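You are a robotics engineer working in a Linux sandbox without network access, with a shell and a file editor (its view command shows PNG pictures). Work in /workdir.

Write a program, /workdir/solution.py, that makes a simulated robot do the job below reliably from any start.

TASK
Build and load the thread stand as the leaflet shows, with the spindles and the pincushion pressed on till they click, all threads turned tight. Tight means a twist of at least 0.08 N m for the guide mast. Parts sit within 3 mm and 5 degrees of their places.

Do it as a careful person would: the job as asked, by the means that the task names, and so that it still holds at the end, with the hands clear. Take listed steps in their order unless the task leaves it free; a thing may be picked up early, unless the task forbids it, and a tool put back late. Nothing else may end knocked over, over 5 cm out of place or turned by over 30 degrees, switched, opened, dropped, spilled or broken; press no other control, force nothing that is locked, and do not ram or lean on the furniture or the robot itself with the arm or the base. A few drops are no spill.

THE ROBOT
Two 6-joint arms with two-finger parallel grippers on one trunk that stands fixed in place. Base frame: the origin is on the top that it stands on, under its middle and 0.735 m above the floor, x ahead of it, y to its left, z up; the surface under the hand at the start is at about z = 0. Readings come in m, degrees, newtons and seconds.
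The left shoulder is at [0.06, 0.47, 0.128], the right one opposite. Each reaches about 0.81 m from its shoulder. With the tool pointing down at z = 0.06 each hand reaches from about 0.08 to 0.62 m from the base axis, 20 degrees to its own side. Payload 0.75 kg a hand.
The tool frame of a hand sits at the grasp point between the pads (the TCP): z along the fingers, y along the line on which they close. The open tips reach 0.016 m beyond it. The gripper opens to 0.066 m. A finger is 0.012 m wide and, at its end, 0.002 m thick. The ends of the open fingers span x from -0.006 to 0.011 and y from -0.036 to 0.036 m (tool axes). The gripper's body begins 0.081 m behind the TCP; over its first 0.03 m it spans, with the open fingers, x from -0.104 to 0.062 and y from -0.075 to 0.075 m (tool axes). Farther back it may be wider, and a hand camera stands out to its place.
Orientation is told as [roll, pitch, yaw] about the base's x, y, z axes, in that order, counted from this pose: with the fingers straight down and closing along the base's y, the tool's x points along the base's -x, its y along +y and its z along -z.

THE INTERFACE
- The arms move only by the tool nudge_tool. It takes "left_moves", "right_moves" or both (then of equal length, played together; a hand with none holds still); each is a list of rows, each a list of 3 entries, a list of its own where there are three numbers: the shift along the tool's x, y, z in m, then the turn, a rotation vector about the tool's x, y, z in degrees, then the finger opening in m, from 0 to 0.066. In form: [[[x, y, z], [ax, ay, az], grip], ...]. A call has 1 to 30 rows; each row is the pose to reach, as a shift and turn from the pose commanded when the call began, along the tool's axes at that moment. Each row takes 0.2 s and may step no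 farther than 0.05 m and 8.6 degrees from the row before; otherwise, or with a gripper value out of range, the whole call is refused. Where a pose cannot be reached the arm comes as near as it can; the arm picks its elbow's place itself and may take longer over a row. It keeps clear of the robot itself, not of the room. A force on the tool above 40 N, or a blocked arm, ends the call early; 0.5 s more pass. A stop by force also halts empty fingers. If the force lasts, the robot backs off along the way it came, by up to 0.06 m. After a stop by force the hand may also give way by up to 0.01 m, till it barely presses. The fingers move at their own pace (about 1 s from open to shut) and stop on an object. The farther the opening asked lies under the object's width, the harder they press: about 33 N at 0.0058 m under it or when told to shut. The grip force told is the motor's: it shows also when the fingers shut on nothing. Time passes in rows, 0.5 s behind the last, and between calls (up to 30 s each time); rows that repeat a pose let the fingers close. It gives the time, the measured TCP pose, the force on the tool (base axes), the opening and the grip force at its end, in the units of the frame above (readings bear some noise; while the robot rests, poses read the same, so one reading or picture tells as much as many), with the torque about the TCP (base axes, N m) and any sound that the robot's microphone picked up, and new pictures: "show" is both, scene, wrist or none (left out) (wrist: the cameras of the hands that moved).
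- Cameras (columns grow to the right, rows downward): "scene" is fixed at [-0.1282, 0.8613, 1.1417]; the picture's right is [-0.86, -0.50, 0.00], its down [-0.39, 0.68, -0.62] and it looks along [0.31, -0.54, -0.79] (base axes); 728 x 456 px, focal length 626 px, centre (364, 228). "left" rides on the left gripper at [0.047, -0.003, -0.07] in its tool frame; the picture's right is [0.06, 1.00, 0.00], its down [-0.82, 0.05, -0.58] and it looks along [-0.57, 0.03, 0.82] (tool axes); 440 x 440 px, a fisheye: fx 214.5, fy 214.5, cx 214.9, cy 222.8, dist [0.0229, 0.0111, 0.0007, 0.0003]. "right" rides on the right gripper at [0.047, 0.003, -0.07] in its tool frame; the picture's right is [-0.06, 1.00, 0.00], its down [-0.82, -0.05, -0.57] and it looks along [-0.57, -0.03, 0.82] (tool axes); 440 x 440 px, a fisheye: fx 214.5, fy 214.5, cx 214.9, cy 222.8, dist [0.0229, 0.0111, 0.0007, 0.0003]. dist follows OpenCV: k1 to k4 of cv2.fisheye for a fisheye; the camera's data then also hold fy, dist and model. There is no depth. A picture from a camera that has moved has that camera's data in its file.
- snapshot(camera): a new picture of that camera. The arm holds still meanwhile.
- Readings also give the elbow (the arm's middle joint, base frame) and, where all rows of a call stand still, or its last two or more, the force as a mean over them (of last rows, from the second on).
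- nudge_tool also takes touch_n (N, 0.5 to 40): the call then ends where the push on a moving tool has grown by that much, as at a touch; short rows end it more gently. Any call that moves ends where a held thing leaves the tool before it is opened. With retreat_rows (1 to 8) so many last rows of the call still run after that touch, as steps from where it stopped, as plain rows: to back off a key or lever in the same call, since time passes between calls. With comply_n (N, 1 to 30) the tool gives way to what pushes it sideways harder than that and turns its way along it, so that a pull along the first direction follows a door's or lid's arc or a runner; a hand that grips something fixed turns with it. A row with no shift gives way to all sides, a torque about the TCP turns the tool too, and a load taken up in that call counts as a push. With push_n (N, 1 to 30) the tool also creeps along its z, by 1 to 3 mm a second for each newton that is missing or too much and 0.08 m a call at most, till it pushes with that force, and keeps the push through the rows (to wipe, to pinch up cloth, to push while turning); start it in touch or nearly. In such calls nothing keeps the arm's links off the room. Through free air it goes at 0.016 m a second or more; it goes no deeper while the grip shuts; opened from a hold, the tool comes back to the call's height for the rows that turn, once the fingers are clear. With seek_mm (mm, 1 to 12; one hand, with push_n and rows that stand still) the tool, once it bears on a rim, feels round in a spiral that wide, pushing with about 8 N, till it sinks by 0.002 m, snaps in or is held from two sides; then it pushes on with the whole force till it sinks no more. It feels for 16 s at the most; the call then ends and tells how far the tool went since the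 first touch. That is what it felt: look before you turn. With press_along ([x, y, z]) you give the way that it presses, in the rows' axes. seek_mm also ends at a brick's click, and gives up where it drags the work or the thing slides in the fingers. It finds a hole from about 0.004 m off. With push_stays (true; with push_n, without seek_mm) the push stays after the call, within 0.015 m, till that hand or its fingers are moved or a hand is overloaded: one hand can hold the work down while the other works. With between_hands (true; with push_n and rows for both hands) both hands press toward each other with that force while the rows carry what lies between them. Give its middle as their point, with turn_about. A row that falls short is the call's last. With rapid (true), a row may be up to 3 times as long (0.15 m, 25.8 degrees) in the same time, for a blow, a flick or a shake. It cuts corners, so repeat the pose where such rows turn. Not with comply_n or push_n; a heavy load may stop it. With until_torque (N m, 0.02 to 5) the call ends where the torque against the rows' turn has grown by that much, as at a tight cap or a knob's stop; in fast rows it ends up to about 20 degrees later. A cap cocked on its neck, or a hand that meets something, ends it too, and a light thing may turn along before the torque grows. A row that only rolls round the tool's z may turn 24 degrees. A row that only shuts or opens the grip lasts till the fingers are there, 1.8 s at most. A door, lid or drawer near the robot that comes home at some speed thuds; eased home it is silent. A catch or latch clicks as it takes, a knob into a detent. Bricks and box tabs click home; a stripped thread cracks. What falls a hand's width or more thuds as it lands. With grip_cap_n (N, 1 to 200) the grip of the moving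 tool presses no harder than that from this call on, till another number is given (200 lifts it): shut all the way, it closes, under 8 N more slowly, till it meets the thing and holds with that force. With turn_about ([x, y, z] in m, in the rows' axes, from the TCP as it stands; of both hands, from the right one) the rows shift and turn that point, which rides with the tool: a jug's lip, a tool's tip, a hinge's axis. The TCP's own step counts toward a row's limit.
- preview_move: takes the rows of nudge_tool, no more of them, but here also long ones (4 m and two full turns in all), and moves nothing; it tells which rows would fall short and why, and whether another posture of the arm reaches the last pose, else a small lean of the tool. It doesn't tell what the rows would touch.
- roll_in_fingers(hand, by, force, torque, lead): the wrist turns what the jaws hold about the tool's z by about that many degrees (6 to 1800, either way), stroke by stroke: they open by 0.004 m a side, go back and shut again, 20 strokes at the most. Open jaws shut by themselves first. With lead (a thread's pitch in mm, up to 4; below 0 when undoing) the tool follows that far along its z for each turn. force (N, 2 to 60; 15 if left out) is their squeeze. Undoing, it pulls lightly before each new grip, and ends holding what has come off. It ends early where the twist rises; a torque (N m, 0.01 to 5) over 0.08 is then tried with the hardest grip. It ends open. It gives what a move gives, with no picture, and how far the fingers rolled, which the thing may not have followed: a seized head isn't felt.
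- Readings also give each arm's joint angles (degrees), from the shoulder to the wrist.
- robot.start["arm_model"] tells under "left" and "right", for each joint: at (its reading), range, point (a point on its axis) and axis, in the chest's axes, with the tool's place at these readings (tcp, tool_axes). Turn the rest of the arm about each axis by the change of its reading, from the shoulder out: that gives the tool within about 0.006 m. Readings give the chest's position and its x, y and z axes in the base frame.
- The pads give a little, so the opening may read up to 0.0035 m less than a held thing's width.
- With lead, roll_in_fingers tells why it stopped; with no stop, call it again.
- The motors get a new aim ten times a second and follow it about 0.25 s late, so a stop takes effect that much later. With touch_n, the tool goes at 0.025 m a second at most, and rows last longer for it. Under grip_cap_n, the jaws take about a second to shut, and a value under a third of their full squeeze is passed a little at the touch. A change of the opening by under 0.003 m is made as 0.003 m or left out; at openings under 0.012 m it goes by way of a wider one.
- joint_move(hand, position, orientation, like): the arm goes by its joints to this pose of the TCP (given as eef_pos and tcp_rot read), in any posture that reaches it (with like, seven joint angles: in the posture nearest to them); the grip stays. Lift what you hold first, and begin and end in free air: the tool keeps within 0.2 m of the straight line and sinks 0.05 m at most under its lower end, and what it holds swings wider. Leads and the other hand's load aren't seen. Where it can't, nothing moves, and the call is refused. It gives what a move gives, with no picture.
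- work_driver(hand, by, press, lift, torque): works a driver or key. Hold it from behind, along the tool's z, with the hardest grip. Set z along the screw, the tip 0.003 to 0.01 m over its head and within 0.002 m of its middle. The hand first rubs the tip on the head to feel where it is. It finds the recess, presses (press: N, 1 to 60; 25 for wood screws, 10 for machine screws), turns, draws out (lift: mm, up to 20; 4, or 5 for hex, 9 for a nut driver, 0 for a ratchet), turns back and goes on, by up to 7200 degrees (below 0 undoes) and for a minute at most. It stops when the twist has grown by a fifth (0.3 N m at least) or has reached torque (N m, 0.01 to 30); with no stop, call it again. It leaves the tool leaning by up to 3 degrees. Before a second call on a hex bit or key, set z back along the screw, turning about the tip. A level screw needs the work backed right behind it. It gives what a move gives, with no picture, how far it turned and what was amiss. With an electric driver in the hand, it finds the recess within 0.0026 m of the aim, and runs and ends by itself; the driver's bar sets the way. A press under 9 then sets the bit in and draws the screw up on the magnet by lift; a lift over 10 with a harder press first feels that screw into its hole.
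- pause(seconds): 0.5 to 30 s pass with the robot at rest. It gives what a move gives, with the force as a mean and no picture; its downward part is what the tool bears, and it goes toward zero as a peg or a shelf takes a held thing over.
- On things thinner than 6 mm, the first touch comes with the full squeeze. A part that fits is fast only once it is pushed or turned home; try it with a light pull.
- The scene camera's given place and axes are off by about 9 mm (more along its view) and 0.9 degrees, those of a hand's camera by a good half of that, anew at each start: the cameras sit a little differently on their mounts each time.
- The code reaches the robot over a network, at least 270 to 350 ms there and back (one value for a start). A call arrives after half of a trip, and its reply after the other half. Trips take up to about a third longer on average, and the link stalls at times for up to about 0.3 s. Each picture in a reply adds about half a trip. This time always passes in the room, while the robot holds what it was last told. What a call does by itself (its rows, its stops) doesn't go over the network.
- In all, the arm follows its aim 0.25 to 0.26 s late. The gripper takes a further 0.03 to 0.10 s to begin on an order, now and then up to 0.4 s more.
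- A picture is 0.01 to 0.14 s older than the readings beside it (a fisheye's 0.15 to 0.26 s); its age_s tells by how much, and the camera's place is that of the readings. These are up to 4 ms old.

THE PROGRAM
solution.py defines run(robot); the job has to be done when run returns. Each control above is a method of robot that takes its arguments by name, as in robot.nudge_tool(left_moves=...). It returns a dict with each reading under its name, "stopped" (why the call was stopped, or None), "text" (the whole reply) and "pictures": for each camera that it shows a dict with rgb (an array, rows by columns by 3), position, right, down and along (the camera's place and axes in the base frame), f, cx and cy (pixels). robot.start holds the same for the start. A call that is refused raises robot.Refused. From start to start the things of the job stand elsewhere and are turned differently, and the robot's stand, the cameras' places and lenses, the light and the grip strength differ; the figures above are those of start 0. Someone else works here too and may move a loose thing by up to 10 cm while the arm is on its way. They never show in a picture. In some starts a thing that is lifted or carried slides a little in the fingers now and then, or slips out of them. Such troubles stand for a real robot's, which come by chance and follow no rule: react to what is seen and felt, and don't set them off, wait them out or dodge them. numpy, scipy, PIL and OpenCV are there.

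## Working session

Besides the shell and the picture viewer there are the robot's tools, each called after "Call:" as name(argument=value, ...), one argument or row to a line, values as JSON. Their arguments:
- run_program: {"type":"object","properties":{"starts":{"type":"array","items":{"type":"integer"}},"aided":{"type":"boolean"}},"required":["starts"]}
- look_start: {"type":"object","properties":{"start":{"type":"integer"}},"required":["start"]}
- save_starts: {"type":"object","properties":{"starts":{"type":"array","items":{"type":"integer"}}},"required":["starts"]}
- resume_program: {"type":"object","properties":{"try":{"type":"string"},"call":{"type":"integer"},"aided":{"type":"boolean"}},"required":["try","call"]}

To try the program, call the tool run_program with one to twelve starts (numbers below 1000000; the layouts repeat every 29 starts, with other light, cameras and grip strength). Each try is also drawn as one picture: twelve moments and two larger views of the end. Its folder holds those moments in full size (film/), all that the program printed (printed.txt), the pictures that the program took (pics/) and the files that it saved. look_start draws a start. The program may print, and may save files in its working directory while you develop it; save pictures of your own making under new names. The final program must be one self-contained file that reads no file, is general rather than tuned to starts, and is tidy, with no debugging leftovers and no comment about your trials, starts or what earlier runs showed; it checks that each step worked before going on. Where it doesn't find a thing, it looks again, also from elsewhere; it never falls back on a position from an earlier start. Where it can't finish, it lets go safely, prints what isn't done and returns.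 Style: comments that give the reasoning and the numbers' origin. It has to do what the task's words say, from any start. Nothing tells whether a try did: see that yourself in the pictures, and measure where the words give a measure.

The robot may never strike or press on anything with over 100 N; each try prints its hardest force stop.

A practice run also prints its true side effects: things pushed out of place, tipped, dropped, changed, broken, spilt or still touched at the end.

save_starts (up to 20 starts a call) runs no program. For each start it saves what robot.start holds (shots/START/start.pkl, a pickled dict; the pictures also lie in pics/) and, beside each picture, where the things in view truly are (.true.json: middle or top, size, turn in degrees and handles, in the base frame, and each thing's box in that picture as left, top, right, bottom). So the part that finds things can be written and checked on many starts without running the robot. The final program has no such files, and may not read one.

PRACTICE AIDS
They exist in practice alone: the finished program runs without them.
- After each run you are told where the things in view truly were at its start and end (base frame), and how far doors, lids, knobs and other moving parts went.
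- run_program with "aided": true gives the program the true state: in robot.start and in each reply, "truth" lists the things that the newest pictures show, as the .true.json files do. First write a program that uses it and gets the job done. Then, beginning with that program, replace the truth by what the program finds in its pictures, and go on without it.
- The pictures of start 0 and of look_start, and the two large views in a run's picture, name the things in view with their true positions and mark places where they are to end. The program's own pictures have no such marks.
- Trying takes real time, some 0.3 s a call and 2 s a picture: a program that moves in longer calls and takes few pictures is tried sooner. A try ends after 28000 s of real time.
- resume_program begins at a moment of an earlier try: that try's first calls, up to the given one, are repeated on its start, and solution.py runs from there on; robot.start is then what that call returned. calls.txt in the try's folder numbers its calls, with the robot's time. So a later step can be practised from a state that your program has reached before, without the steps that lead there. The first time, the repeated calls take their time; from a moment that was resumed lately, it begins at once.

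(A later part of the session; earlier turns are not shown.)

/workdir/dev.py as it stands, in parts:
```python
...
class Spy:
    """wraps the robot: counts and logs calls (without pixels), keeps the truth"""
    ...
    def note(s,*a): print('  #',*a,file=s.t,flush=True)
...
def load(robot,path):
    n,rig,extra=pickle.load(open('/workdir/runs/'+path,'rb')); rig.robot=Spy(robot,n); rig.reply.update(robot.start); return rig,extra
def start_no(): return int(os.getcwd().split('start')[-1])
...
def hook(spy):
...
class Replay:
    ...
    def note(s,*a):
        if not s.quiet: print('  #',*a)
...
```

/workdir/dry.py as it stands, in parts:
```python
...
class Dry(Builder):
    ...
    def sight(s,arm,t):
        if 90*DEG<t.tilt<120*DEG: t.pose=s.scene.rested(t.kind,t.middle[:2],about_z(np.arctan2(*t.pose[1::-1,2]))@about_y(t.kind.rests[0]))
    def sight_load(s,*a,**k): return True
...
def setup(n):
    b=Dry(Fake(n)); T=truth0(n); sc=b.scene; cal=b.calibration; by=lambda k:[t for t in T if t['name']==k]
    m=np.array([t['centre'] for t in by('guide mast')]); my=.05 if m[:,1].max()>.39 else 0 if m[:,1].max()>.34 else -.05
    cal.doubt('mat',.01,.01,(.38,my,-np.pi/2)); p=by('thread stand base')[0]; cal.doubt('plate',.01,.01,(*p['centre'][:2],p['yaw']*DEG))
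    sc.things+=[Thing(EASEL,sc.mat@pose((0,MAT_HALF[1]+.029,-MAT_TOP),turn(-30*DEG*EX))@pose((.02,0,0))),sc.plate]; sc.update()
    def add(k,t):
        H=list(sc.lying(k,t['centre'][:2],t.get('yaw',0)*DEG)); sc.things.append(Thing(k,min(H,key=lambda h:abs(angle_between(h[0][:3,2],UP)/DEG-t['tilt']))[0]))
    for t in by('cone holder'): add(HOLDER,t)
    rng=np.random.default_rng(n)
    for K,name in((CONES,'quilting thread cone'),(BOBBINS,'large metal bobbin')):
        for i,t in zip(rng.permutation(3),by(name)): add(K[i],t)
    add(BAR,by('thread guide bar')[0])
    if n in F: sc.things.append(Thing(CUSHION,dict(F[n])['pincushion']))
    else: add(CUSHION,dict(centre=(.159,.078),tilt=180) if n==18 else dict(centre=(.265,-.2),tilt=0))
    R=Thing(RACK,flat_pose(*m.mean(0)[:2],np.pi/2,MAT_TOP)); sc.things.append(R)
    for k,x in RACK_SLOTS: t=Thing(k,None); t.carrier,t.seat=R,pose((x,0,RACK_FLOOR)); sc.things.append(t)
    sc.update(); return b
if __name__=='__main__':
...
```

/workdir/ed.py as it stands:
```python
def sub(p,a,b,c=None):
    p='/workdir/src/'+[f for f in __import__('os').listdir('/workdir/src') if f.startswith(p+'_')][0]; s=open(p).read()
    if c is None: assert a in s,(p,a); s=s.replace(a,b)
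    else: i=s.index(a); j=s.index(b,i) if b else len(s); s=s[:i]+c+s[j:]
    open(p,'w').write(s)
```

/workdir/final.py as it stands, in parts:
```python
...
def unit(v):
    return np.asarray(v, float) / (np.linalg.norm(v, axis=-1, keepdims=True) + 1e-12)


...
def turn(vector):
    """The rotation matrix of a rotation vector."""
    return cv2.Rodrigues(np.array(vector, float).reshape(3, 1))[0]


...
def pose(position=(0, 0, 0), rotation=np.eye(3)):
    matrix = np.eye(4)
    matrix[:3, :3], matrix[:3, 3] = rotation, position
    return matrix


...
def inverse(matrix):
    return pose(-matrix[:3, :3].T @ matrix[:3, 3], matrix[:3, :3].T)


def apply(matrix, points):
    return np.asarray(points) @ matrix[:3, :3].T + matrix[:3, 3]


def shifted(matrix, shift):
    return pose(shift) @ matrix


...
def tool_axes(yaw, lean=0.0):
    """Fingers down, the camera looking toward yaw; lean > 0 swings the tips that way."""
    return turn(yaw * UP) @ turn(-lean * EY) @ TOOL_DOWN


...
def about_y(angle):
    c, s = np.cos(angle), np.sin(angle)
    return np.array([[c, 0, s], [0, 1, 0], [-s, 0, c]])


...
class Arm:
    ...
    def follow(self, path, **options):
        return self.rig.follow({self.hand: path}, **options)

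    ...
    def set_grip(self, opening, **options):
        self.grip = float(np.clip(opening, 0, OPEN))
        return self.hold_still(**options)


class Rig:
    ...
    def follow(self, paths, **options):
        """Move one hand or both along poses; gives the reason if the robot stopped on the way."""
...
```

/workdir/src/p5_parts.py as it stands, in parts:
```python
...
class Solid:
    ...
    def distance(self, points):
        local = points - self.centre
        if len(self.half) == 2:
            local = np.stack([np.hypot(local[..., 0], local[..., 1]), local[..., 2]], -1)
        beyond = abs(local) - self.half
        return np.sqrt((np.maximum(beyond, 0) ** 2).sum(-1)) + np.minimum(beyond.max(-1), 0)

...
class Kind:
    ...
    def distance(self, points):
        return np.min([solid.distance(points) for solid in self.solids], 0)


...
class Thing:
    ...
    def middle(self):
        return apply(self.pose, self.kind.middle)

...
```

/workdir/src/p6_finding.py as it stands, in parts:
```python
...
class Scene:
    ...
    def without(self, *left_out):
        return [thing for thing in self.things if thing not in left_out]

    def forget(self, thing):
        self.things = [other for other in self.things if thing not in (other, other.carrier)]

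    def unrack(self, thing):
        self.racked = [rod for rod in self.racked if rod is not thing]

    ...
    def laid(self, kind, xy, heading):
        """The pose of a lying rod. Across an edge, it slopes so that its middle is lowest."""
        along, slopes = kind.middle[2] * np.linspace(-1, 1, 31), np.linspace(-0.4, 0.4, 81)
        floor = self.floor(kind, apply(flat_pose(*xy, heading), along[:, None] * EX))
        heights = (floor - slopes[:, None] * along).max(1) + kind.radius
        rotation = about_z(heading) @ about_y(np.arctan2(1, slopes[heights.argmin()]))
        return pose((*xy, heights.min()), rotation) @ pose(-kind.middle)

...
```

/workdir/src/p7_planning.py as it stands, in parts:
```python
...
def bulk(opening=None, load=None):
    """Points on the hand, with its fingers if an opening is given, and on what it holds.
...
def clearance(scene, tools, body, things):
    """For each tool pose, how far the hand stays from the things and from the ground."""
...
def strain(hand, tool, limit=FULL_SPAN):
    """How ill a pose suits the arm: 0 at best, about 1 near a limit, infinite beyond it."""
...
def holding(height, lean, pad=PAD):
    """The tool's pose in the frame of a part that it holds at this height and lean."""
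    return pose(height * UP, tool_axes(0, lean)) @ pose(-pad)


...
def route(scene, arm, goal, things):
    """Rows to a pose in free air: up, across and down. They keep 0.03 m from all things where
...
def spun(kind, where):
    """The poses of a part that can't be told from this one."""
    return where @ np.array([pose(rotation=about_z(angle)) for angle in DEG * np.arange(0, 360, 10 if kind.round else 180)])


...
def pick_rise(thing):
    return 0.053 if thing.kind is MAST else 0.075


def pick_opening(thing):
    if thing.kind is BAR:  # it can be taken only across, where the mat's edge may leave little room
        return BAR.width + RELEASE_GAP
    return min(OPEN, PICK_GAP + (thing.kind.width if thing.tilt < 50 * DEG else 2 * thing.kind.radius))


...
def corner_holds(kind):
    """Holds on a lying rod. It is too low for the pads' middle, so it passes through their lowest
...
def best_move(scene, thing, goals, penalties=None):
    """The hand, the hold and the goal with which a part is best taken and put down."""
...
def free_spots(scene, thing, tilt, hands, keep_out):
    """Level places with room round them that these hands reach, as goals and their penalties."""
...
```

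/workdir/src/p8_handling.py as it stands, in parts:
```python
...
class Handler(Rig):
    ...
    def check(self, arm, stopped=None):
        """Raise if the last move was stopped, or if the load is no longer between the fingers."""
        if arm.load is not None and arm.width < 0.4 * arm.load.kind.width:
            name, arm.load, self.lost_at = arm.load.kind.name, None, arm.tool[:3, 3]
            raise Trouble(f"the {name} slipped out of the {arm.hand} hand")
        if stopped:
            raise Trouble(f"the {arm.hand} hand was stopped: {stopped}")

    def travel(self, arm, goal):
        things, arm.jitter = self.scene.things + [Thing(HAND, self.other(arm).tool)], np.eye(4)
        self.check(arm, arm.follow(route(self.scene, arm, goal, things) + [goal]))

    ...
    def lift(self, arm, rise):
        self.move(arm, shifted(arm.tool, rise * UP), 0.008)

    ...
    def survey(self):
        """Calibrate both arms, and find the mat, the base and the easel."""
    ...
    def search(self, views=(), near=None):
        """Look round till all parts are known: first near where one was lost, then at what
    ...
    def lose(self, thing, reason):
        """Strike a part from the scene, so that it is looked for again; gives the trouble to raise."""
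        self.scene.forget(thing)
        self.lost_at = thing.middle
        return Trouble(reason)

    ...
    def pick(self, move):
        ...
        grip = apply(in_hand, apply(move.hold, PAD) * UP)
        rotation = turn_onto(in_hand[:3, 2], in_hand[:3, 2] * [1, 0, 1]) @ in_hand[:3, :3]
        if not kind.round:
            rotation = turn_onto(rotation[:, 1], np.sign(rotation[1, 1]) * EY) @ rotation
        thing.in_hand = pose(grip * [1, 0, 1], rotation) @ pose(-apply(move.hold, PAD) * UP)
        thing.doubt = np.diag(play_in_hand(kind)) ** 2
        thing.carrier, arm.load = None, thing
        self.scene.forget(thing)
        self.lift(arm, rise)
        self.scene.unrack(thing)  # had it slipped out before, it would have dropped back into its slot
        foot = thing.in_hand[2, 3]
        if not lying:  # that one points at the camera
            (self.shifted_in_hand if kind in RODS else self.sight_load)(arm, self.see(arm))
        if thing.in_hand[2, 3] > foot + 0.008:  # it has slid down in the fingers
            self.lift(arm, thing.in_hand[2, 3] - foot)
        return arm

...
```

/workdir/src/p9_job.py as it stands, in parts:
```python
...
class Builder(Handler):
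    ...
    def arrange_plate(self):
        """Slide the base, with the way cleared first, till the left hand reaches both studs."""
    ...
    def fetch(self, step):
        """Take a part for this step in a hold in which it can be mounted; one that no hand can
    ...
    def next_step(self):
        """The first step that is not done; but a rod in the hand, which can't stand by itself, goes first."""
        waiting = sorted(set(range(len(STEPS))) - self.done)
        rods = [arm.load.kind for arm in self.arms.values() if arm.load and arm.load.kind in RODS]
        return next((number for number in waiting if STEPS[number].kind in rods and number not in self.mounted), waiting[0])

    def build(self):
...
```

```bash
cd /workdir && python3 - <<'EOF'
from ed import sub
sub('p8','''        self.lift(arm, rise)
        self.scene.unrack(thing)  # had it slipped out before, it would have dropped back into its slot
''','''        try:
            self.lift(arm, rise)
        finally:  # a rod that slips out this early drops back into its slot
            self.scene.unrack(arm.load)
''')
s=open('dry.py').read()
s=s.replace("    for k,x in RACK_SLOTS: t=Thing(k,None); t.carrier,t.seat=R,pose((x,0,RACK_FLOOR)); sc.things.append(t)\n","")
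s=s.replace("        if 90*DEG<t.tilt<120*DEG:","        if 90*DEG<t.tilt<120*DEG and t.kind not in RODS:")
open('dry.py','w').write(s)
EOF
cat > t118.py <<'EOF'
from dry import *
import collections
for n in map(int,sys.argv[1:]):
    b0=setup(n); b0.arrange_plate(); rng=np.random.default_rng(n); out=[]
    for trial in range(6):
        b=copy.deepcopy(b0); b.robot.log=[]; sc=b.scene; kind=RODS[trial%2]; t0=time.time()
        rod=next(r for r in sc.racked if r.kind is kind); sc.unrack(rod); sc.forget(rod)
        while True:
            xy=rng.uniform([.2,0],[.6,.5]); wh=sc.laid(kind,xy,rng.uniform(0,6.3))
            if kind is SPINDLE: wh=max((wh,wh@pose(2*kind.middle,turn(np.pi*EX))),key=lambda way:min(list(SHOULDER.values())-wh[:3,3],key=norm)@way[:3,2])
            t=Thing(kind,wh)
            if min(o.distance(t.points).min() for o in sc.things)>-.0005 and t.tilt>80*DEG and t.tilt<100*DEG and t.middle[2]<.035: break
        sc.things.append(t)
        for r in [r for r in sc.racked if r.kind is kind]: r.kind=RODS[1-trial%2]
        gap=min(o.distance(t.points).min() for o in sc.things if o is not t)
        try: b.fetch(STEPS[0 if kind is MAST else 3]); res='ok'
        except Trouble as e: res='FAIL'
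        L=b.robot.log
        print(n,kind.name,np.int32(apply(wh,kind.middle)*1e3),'head %4.0f'%(np.arctan2(wh[1,2],wh[0,2])/DEG),'gap %3.0f'%(gap/MM),res,[a[2][0]+a[5] for a in L if a[0]=='aside'],[a[4] for a in L if a[0]=='pick'],'%.0fs'%(time.time()-t0),flush=True)
EOF
(timeout 500 python3 t118.py 0 1 2 3 > v/a.txt 2>&1 & timeout 500 python3 t118.py 4 5 7 8 > v/b.txt 2>&1; wait; cat v/a.txt v/b.txt)
```

```text
0 mast [542  16  16] head  -97 gap  24 FAIL [] [] 2s
0 spindle [319 211  26] head -170 gap   0 FAIL [] [] 2s
0 mast [249 335  16] head -126 gap  -0 ok ['l3.8'] ['lean 45', 'lean 0'] 4s
0 spindle [592 342   3] head -125 gap  60 FAIL ['l4.6'] ['lean 0'] 3s
0 mast [233 416  16] head  -76 gap  38 ok ['l3.7'] ['lean 45', 'lean 0'] 3s
0 spindle [334  75  26] head  163 gap   0 FAIL [] [] 2s
1 mast [211 376  16] head -166 gap  21 FAIL ['l1.9', 'l0.8', 'l0.8', 'l0.8', 'l0.8'] ['lean 7', 'lean 0', 'lean 0', 'lean 0', 'lean 0'] 9s
1 spindle [331 394  12] head  109 gap  21 ok ['l3.9'] ['lean 40', 'lean 0'] 5s
1 mast [281 131  30] head  -89 gap  -0 ok ['l2.8'] ['lean 36', 'lean 0'] 5s
1 spindle [312 242  26] head  174 gap   0 ok ['l4.5'] ['lean 35', 'lean 0'] 3s
1 mast [584 362  12] head -165 gap  12 FAIL ['l2.7', 'l0.8', 'l0.8', 'l0.8', 'l0.8'] ['lean 11', 'lean 0', 'lean 0', 'lean 0', 'lean 0'] 8s
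1 spindle [310  80  26] head  170 gap   0 ok ['l4.2'] ['lean 45', 'lean 0'] 5s
2 mast [304 149  30] head  -66 gap  -0 ok ['l4.4'] ['lean 35', 'lean 0'] 2s
2 spindle [236 300  12] head   83 gap  21 ok ['l4.0'] ['lean 40', 'lean 0'] 5s
2 mast [453 483   7] head -113 gap  58 ok ['l4.0'] ['lean 35', 'lean 0'] 4s
2 spindle [404 445   3] head  100 gap  39 ok ['l3.8'] ['lean 45', 'lean 0'] 5s
2 mast [327 462   7] head  170 gap  76 FAIL ['l0.8', 'l0.7', 'l0.7', 'l0.7', 'l0.7'] ['lean 0', 'lean 0', 'lean 0', 'lean 0', 'lean 0'] 10s
2 spindle [477  53  12] head -142 gap  34 ok ['r5.3'] ['lean 45', 'lean 10'] 6s
3 mast [432  47  16] head  156 gap  10 ok ['l4.1'] ['lean 35', 'lean 0'] 3s
3 spindle [391  79  12] head   85 gap  32 ok ['l4.1'] ['lean 35', 'lean 10'] 4s
3 mast [245 195  30] head -173 gap  -0 FAIL [] [] 2s
3 spindle [372 293  12] head   86 gap  13 FAIL ['l3.8'] ['lean 0'] 2s
3 mast [478 146  16] head    1 gap  28 FAIL [] [] 2s
3 spindle [556 292  11] head  170 gap  12 FAIL ['l3.9'] ['lean 13'] 2s
4 mast [520  87  16] head  -45 gap   9 FAIL [] [] 1s
4 spindle [372 394  12] head  175 gap   7 FAIL [] [] 2s
4 mast [347 484  14] head  -25 gap  21 ok ['l2.1'] ['lean 31', 'lean 0'] 3s
4 spindle [271 304  12] head   74 gap   5 ok ['l3.9'] ['lean 35', 'lean 0'] 4s
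4 mast [577 332  12] head   48 gap  22 ok ['l5.7'] ['lean 43', 'lean 0'] 3s
4 spindle [432 133  26] head  156 gap   0 FAIL ['l3.8'] ['lean 0'] 2s
5 mast [363  22  16] head   18 gap   3 FAIL [] [] 2s
5 spindle [599 326   3] head   85 gap  36 ok ['l5.3'] ['lean 40', 'lean 0'] 5s
5 mast [373 487  14] head  -36 gap   4 ok ['l2.9'] ['lean 40', 'lean 0'] 3s
5 spindle [537 196  12] head  178 gap   0 FAIL [] [] 2s
5 mast [470  30  16] head -159 gap  30 ok ['r4.5'] ['lean 45', 'lean 0'] 5s
5 spindle [308 439  12] head -157 gap  17 FAIL ['l3.2'] ['lean 0'] 4s
7 mast [290 150  30] head  -45 gap  -0 ok ['l4.1'] ['lean 35', 'lean 0'] 5s
7 spindle [202 410   9] head  108 gap  14 FAIL [] [] 4s
7 mast [387 151  16] head  101 gap  32 ok ['l4.2'] ['lean 35', 'lean 0'] 3s
7 spindle [301 222  26] head -178 gap   0 ok ['l4.2'] ['lean 40', 'lean 10'] 4s
7 mast [421 497  11] head  -74 gap  34 ok ['l2.4'] ['lean 33', 'lean 0'] 3s
7 spindle [448 494   3] head -102 gap  58 FAIL ['l3.2'] ['lean 0'] 2s
8 mast [330 493   7] head  115 gap  88 ok ['l3.9'] ['lean 40', 'lean 0'] 8s
8 spindle [515 434   3] head  141 gap  54 ok ['l4.6'] ['lean 40', 'lean 0'] 4s
8 mast [375 186  24] head   39 gap   0 FAIL [] [] 2s
8 spindle [391 120  12] head   93 gap  34 FAIL [] [] 2s
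8 mast [273  96  30] head  -66 gap  -0 ok ['r4.3'] ['lean 45', 'lean 0'] 3s
8 spindle [369 127  12] head -147 gap   0 ok ['l4.1'] ['lean 40', 'lean 0'] 3s
```

```bash
cd /workdir && python3 - <<'EOF'
from ed import sub
sub('p7','''def corner_holds(kind):''','''def best_move(scene''','''def corner_holds(kind):
    """Holds on a lying rod, with their costs. It is too low for the pads' middle, so it passes through their
    lowest corner. A hand that leans by about 45 degrees can stand it up; a steeper one can only lay it elsewhere."""
    for lean in DEG * np.array([-90, -70, -55, -45, -35, 35, 45, 55, 70, 90, 110, -110]):
        down = tool_axes(0, lean)[0] * np.sign(tool_axes(0, lean)[0, 2])
        beyond = ((FINGER - PAD) @ down).max() - (kind.radius - 0.0005)
        for part in (0.5, 0.3, 0.7, 0.15, 0.85):
            yield 3 * abs(part - 0.5), holding(2 * part * kind.middle[2], lean, PAD + max(0, beyond) * down)


''')
sub('p8','''        move, on_side = NO_MOVE,''','''        if move is NO_MOVE:
            raise self.lose(thing.carrier''','''        move, on_side = NO_MOVE, thing.kind.rests[:1] + 17 * DEG * (thing.kind not in RODS)
        for tilt in [0.0] * (thing.tilt < 135 * DEG) + list(on_side) * (thing.tilt > 50 * DEG):
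            for hands in ({hand}, set(SIDE)) if move is NO_MOVE else ():
                if move.cost > 5:
                    spots = free_spots(self.scene, thing, tilt, hands, keep_out)
                    move = min(move, best_move(self.scene, thing, *spots), key=lambda move: move.cost)
''')
EOF
cat >> t118.py <<'EOF'
        if res=='FAIL' and os.environ.get('WHY'):
            t=next((x for x in sc.things if x.kind is kind and x.carrier is None),t)
            why=collections.Counter()
            for c,h in corner_holds(kind):
                for hand in SIDE:
                    for tool in (spun(kind,t.pose)@h)[[0,18]]:
                        if tool[2,2]>-.45: continue
                        if not np.isfinite(strain(hand,tool)): why['reach']+=1; continue
                        g=[(clearance(sc,[tool],bulk(pick_opening(t)),[o])[0],o.kind.name) for o in sc.without(t)]+[(clearance(sc,[tool],bulk(pick_opening(t)),[])[0]-1e-6,'ground')]
                        why[min(g)[1] if min(g)[0]<0 else 'free' if np.isfinite(strain(hand,shifted(tool,pick_rise(t)*UP))) else 'hover']+=1
            print('      ',np.int32(t.middle*1e3),'%.0f'%(np.arctan2(t.pose[1,2],t.pose[0,2])/DEG),dict(why))
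EOF
export WHY=1; (timeout 550 python3 t118.py 0 1 2 3 > v/a.txt 2>&1 & timeout 550 python3 t118.py 4 5 7 8 > v/b.txt 2>&1; wait; cat v/a.txt v/b.txt | grep -v " ok " )
```

```text
0 spindle [592 342   3] head -125 gap  60 FAIL ['l4.5'] ['lean 20'] 8s
       [592 342   3] -125 {'free': 22, 'reach': 64, 'easel': 4, 'mast': 8, 'ground': 15, 'rack': 4, 'hover': 3}
2 mast [327 462   7] head  170 gap  76 FAIL ['l0.8', 'l0.7', 'l0.7', 'l0.7', 'l0.7'] ['lean 0', 'lean 0', 'lean 0', 'lean 0', 'lean 0'] 14s
       [359 460   7] 180 {'free': 12, 'reach': 108}
3 mast [478 146  16] head    1 gap  28 FAIL ['l2.3', 'l0.8', 'l0.8', 'l0.8', 'l0.8'] ['lean 0', 'lean 0', 'lean 0', 'lean 0', 'lean 0'] 14s
       [499 519   7] 180 {'free': 15, 'reach': 104, 'hover': 1}
3 spindle [556 292  11] head  170 gap  12 FAIL ['l3.2'] ['lean 15'] 4s
       [556 292  11] 170 {'easel': 5, 'reach': 101, 'free': 2, 'mast': 12}
4 spindle [372 394  12] head  175 gap   7 FAIL ['l4.4'] ['lean 0'] 4s
       [372 394  12] 175 {'mast': 11, 'reach': 100, 'free': 7, 'hover': 2}
5 mast [363  22  16] head   18 gap   3 FAIL [] [] 4s
       [363  22  16] 18 {'base': 52, 'reach': 65, 'ground': 3}
5 spindle [537 196  12] head  178 gap   0 FAIL ['l4.9'] ['lean 0'] 4s
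       [537 196  12] 178 {'easel': 4, 'reach': 85, 'free': 2, 'mast': 24, 'rack': 1, 'ground': 2, 'base': 2}
7 spindle [202 410   9] head  108 gap  14 FAIL ['l3.3'] ['lean 23'] 4s
       [202 410   9] 108 {'ground': 27, 'reach': 65, "arm's foot": 25, 'hover': 1, 'free': 2}
7 spindle [448 494   3] head -102 gap  58 FAIL ['l3.2'] ['lean 0'] 7s
       [448 494   3] -102 {'free': 26, 'reach': 60, 'mast': 17, 'ground': 15, 'rack': 2}
8 mast [375 186  24] head   39 gap   0 FAIL ['l1.7', 'l0.8', 'l0.8', 'l0.8', 'l0.8'] ['lean 6', 'lean 0', 'lean 0', 'lean 0', 'lean 0'] 15s
       [399 420   7] 180 {'free': 15, 'reach': 104, 'hover': 1}
```

```bash
cd /workdir && python3 - <<'EOF'
from ed import sub
sub('p7','''        if kind in RODS and tilt:  # to be stood up, it has to point its top to the shoulder
            costs += np.mean([3 + 3 * unit(grid - SHOULDER[hand][:2]) @ rotation[:2, 2] for hand in hands], 0)
''','')
sub('p7','''        found += [(costs[i], grid[i], rotation) for i in np.flatnonzero(usable)]
''','''        for i in np.flatnonzero(usable) if kind in RODS and tilt else ():  # a rod is laid so that it can be stood up next
            tools = pose((*grid[i], 0.04), rotation) @ pose(rotation=tool_axes(0, -45 * DEG)) , pose((*grid[i], 0.04), rotation) @ pose(rotation=tool_axes(np.pi, -45 * DEG))
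            costs[i] += 3 * min(strain(hand, tool) for hand in hands for tool in tools if tool[2, 2] < 0)
        found += [(costs[i], grid[i], rotation) for i in np.flatnonzero(usable)]
''')
sub('p8','''        in_hand = inverse(arm.tool) @ thing.pose
        grip = apply(in_hand, apply(move.hold, PAD) * UP)
''','''        in_hand, held_at = inverse(arm.tool) @ thing.pose, apply(move.hold, PAD) * UP
        grip = apply(inverse(move.hold) if lying else in_hand, held_at)
''')
sub('p8','pose(grip * [1, 0, 1], rotation) @ pose(-apply(move.hold, PAD) * UP)','pose(grip * [1, 0, 1], rotation) @ pose(-held_at)')
EOF
python3 - <<'EOF'
import sys; sys.path.insert(0,'/workdir')
from dev import *
R=about_y(np.pi/2)
for y in (0,np.pi):
    T=R@tool_axes(y,-45*DEG); print(y,T.round(2))
EOF
```

```text
0 [[ 0.71  0.   -0.71]
 [ 0.    1.    0.  ]
 [ 0.71  0.    0.71]]
3.141592653589793 [[ 0.71 -0.   -0.71]
 [-0.   -1.   -0.  ]
 [-0.71  0.   -0.71]]
```

```bash
cd /workdir && python3 - <<'EOF'
from ed import sub
sub('p7','''        for i in np.flatnonzero(usable) if kind in RODS''','''        found += [(costs[i]''','''        if kind in RODS and tilt:  # a rod is laid so that a leaning hand can stand it up next
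            tools = [pose((*xy, 0.04), rotation @ tool_axes(np.pi, -45 * DEG)) for xy in grid]
            costs += [3 * min(strain(hand, tool) for hand in hands) for tool in tools]
''')
EOF
export WHY=1; (timeout 550 python3 t118.py 0 1 2 3 > v/a.txt 2>&1 & timeout 550 python3 t118.py 4 5 7 8 > v/b.txt 2>&1; wait; cat v/a.txt v/b.txt | cut -c1-150 )
```

```text
0 mast [542  16  16] head  -97 gap  24 ok ['r6.9'] ['lean 35', 'lean 0'] 4s
0 spindle [319 211  26] head -170 gap   0 ok ['l4.6'] ['lean 35', 'lean 0'] 6s
0 mast [249 335  16] head -126 gap  -0 ok ['l3.8'] ['lean 36', 'lean 0'] 5s
0 spindle [592 342   3] head -125 gap  60 ok ['l5.2', 'l3.6'] ['lean 20', 'lean 45', 'lean 0'] 14s
0 mast [233 416  16] head  -76 gap  38 ok ['l3.7'] ['lean 45', 'lean 0'] 5s
0 spindle [334  75  26] head  163 gap   0 ok ['l4.8'] ['lean 35', 'lean 0'] 6s
1 mast [211 376  16] head -166 gap  21 ok ['l4.4'] ['lean 53', 'lean 0'] 3s
1 spindle [331 394  12] head  109 gap  21 ok ['l3.9'] ['lean 35', 'lean 0'] 6s
1 mast [281 131  30] head  -89 gap  -0 ok ['l2.7'] ['lean 36', 'lean 0'] 4s
1 spindle [312 242  26] head  174 gap   0 ok ['l4.4'] ['lean 35', 'lean 0'] 4s
1 mast [584 362  12] head -165 gap  12 ok ['l3.2'] ['lean 36', 'lean 0'] 4s
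1 spindle [310  80  26] head  170 gap   0 ok ['l4.2'] ['lean 45', 'lean 0'] 7s
2 mast [304 149  30] head  -66 gap  -0 ok ['l4.3'] ['lean 35', 'lean 0'] 4s
2 spindle [236 300  12] head   83 gap  21 ok ['l4.0'] ['lean 35', 'lean 0'] 5s
2 mast [453 483   7] head -113 gap  58 ok ['l3.9'] ['lean 35', 'lean 0'] 5s
2 spindle [404 445   3] head  100 gap  39 ok ['l3.8'] ['lean 45', 'lean 0'] 6s
2 mast [327 462   7] head  170 gap  76 ok ['l2.0', 'l3.7'] ['lean 0', 'lean 45', 'lean 0'] 8s
2 spindle [477  53  12] head -142 gap  34 ok ['r5.2'] ['lean 45', 'lean 10'] 6s
3 mast [432  47  16] head  156 gap  10 ok ['l4.1'] ['lean 35', 'lean 0'] 3s
3 spindle [391  79  12] head   85 gap  32 ok ['l3.9'] ['lean 45', 'lean 10'] 5s
3 mast [245 195  30] head -173 gap  -0 ok ['l3.2'] ['lean 45', 'lean 0'] 5s
3 spindle [372 293  12] head   86 gap  13 ok ['l4.0'] ['lean 35', 'lean 0'] 4s
3 mast [478 146  16] head    1 gap  28 ok ['l3.0', 'l3.8'] ['lean 0', 'lean 35', 'lean 0'] 6s
3 spindle [556 292  11] head  170 gap  12 ok ['l4.2', 'l4.1'] ['lean 15', 'lean 35', 'lean 0'] 9s
4 mast [520  87  16] head  -45 gap   9 ok ['l4.5', 'l3.8'] ['lean 0', 'lean 45', 'lean 0'] 9s
4 spindle [372 394  12] head  175 gap   7 ok ['l5.5', 'l3.6'] ['lean 0', 'lean 45', 'lean 0'] 11s
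4 mast [347 484  14] head  -25 gap  21 ok ['l2.2'] ['lean 35', 'lean 0'] 3s
4 spindle [271 304  12] head   74 gap   5 ok ['l3.9'] ['lean 35', 'lean 0'] 4s
4 mast [577 332  12] head   48 gap  22 ok ['l5.0'] ['lean 43', 'lean 0'] 3s
4 spindle [432 133  26] head  156 gap   0 ok ['l4.4'] ['lean 36', 'lean 0'] 4s
5 mast [363  22  16] head   18 gap   3 FAIL [] [] 4s
       [363  22  16] 18 {'base': 52, 'reach': 65, 'ground': 3}
5 spindle [599 326   3] head   85 gap  36 ok ['l5.4'] ['lean 35', 'lean 0'] 8s
5 mast [373 487  14] head  -36 gap   4 ok ['l2.5'] ['lean 35', 'lean 0'] 3s
5 spindle [537 196  12] head  178 gap   0 ok ['l6.1', 'l4.1', 'l4.4'] ['lean 0', 'lean 0', 'lean 45', 'lean 0'] 17s
5 mast [470  30  16] head -159 gap  30 ok ['r4.6'] ['lean 45', 'lean 0'] 5s
5 spindle [308 439  12] head -157 gap  17 ok ['l5.3'] ['lean 35', 'lean 0'] 6s
7 mast [290 150  30] head  -45 gap  -0 ok ['l4.0'] ['lean 35', 'lean 0'] 3s
7 spindle [202 410   9] head  108 gap  14 ok ['l4.5', 'l4.1', 'l7.1'] ['lean 23', 'lean 0', 'lean 35', 'lean 20'] 20s
7 mast [387 151  16] head  101 gap  32 ok ['l4.2'] ['lean 35', 'lean 0'] 3s
7 spindle [301 222  26] head -178 gap   0 ok ['l4.2'] ['lean 35', 'lean 10'] 6s
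7 mast [421 497  11] head  -74 gap  34 ok ['l2.4'] ['lean 32', 'lean 0'] 3s
7 spindle [448 494   3] head -102 gap  58 ok ['l4.2', 'l3.8'] ['lean 0', 'lean 45', 'lean 0'] 14s
8 mast [330 493   7] head  115 gap  88 ok ['l3.9'] ['lean 35', 'lean 0'] 5s
8 spindle [515 434   3] head  141 gap  54 ok ['l4.4'] ['lean 35', 'lean 0'] 6s
8 mast [375 186  24] head   39 gap   0 ok ['l2.6', 'l3.8'] ['lean 12', 'lean 45', 'lean 0'] 9s
8 spindle [391 120  12] head   93 gap  34 ok ['l4.3'] ['lean 35', 'lean 0'] 3s
8 mast [273  96  30] head  -66 gap  -0 ok ['r4.3'] ['lean 45', 'lean 0'] 4s
8 spindle [369 127  12] head -147 gap   0 ok ['l4.1'] ['lean 35', 'lean 0'] 4s
```

```bash
cd /workdir && cat > exp_drop.py <<'EOF'
import sys
sys.path.insert(0,'/workdir')
import dev
from dev import *
def run(robot):
    rng=np.random.default_rng(start_no()); dropped=set(); travel,lift=Builder.travel,Builder.lift; plan={}
    def when(b,arm):
        if arm.load is None or arm.load.kind not in RODS: return None
        n=b.next_step()
        if n in dropped: return None
        return plan.setdefault(n,rng.choice(['lift','first','second','second']))
    def let(b,arm,rows):
        dropped.add(b.next_step()); arm.grip=arm.width+.008; arm.follow(rows); arm.set_grip(0)
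        print('DROP',arm.load.kind.name,b.robot.n,np.int32(arm.tool[:3,3]/MM)); b.note('DROP'); b.check(arm)
    def my_travel(b,arm,goal):
        w=when(b,arm)
        if w=='second': plan[b.next_step()]='first'
        if w=='first':
            path=route(b.scene,arm,goal,b.scene.things)+[goal]; k=int(rng.uniform(.2,1)*len(path))
            arm.follow(path[:max(k-2,1)]); let(b,arm,path[max(k-2,1):k+1] or [goal])
        travel(b,arm,goal)
    def my_lift(b,arm,rise):
        if when(b,arm)=='lift':
            lift(b,arm,rng.uniform(.1,.8)*rise); let(b,arm,[shifted(arm.tool,.008*UP),shifted(arm.tool,.016*UP)])
        lift(b,arm,rise)
    Builder.travel,Builder.lift=my_travel,my_lift
    b=Builder(Spy(robot)); dev.DEBUG=hook(b.robot); dev.ATTEMPTS=6
    b.search(b.survey())
    b.done|=set(range(len(STEPS)))-{0,1,3,4}
    for _ in range(2):
        try: b.build(); print('DONE'); break
        except Trouble as t: print('GAVE UP',t); b.done.add(b.next_step())
        except Exception: print(traceback.format_exc()[-900:]); break
    print('calls',b.robot.n)
    b.robot.snapshot(camera='scene')
EOF
cp exp_drop.py solution.py
```

```text
(no output)
```

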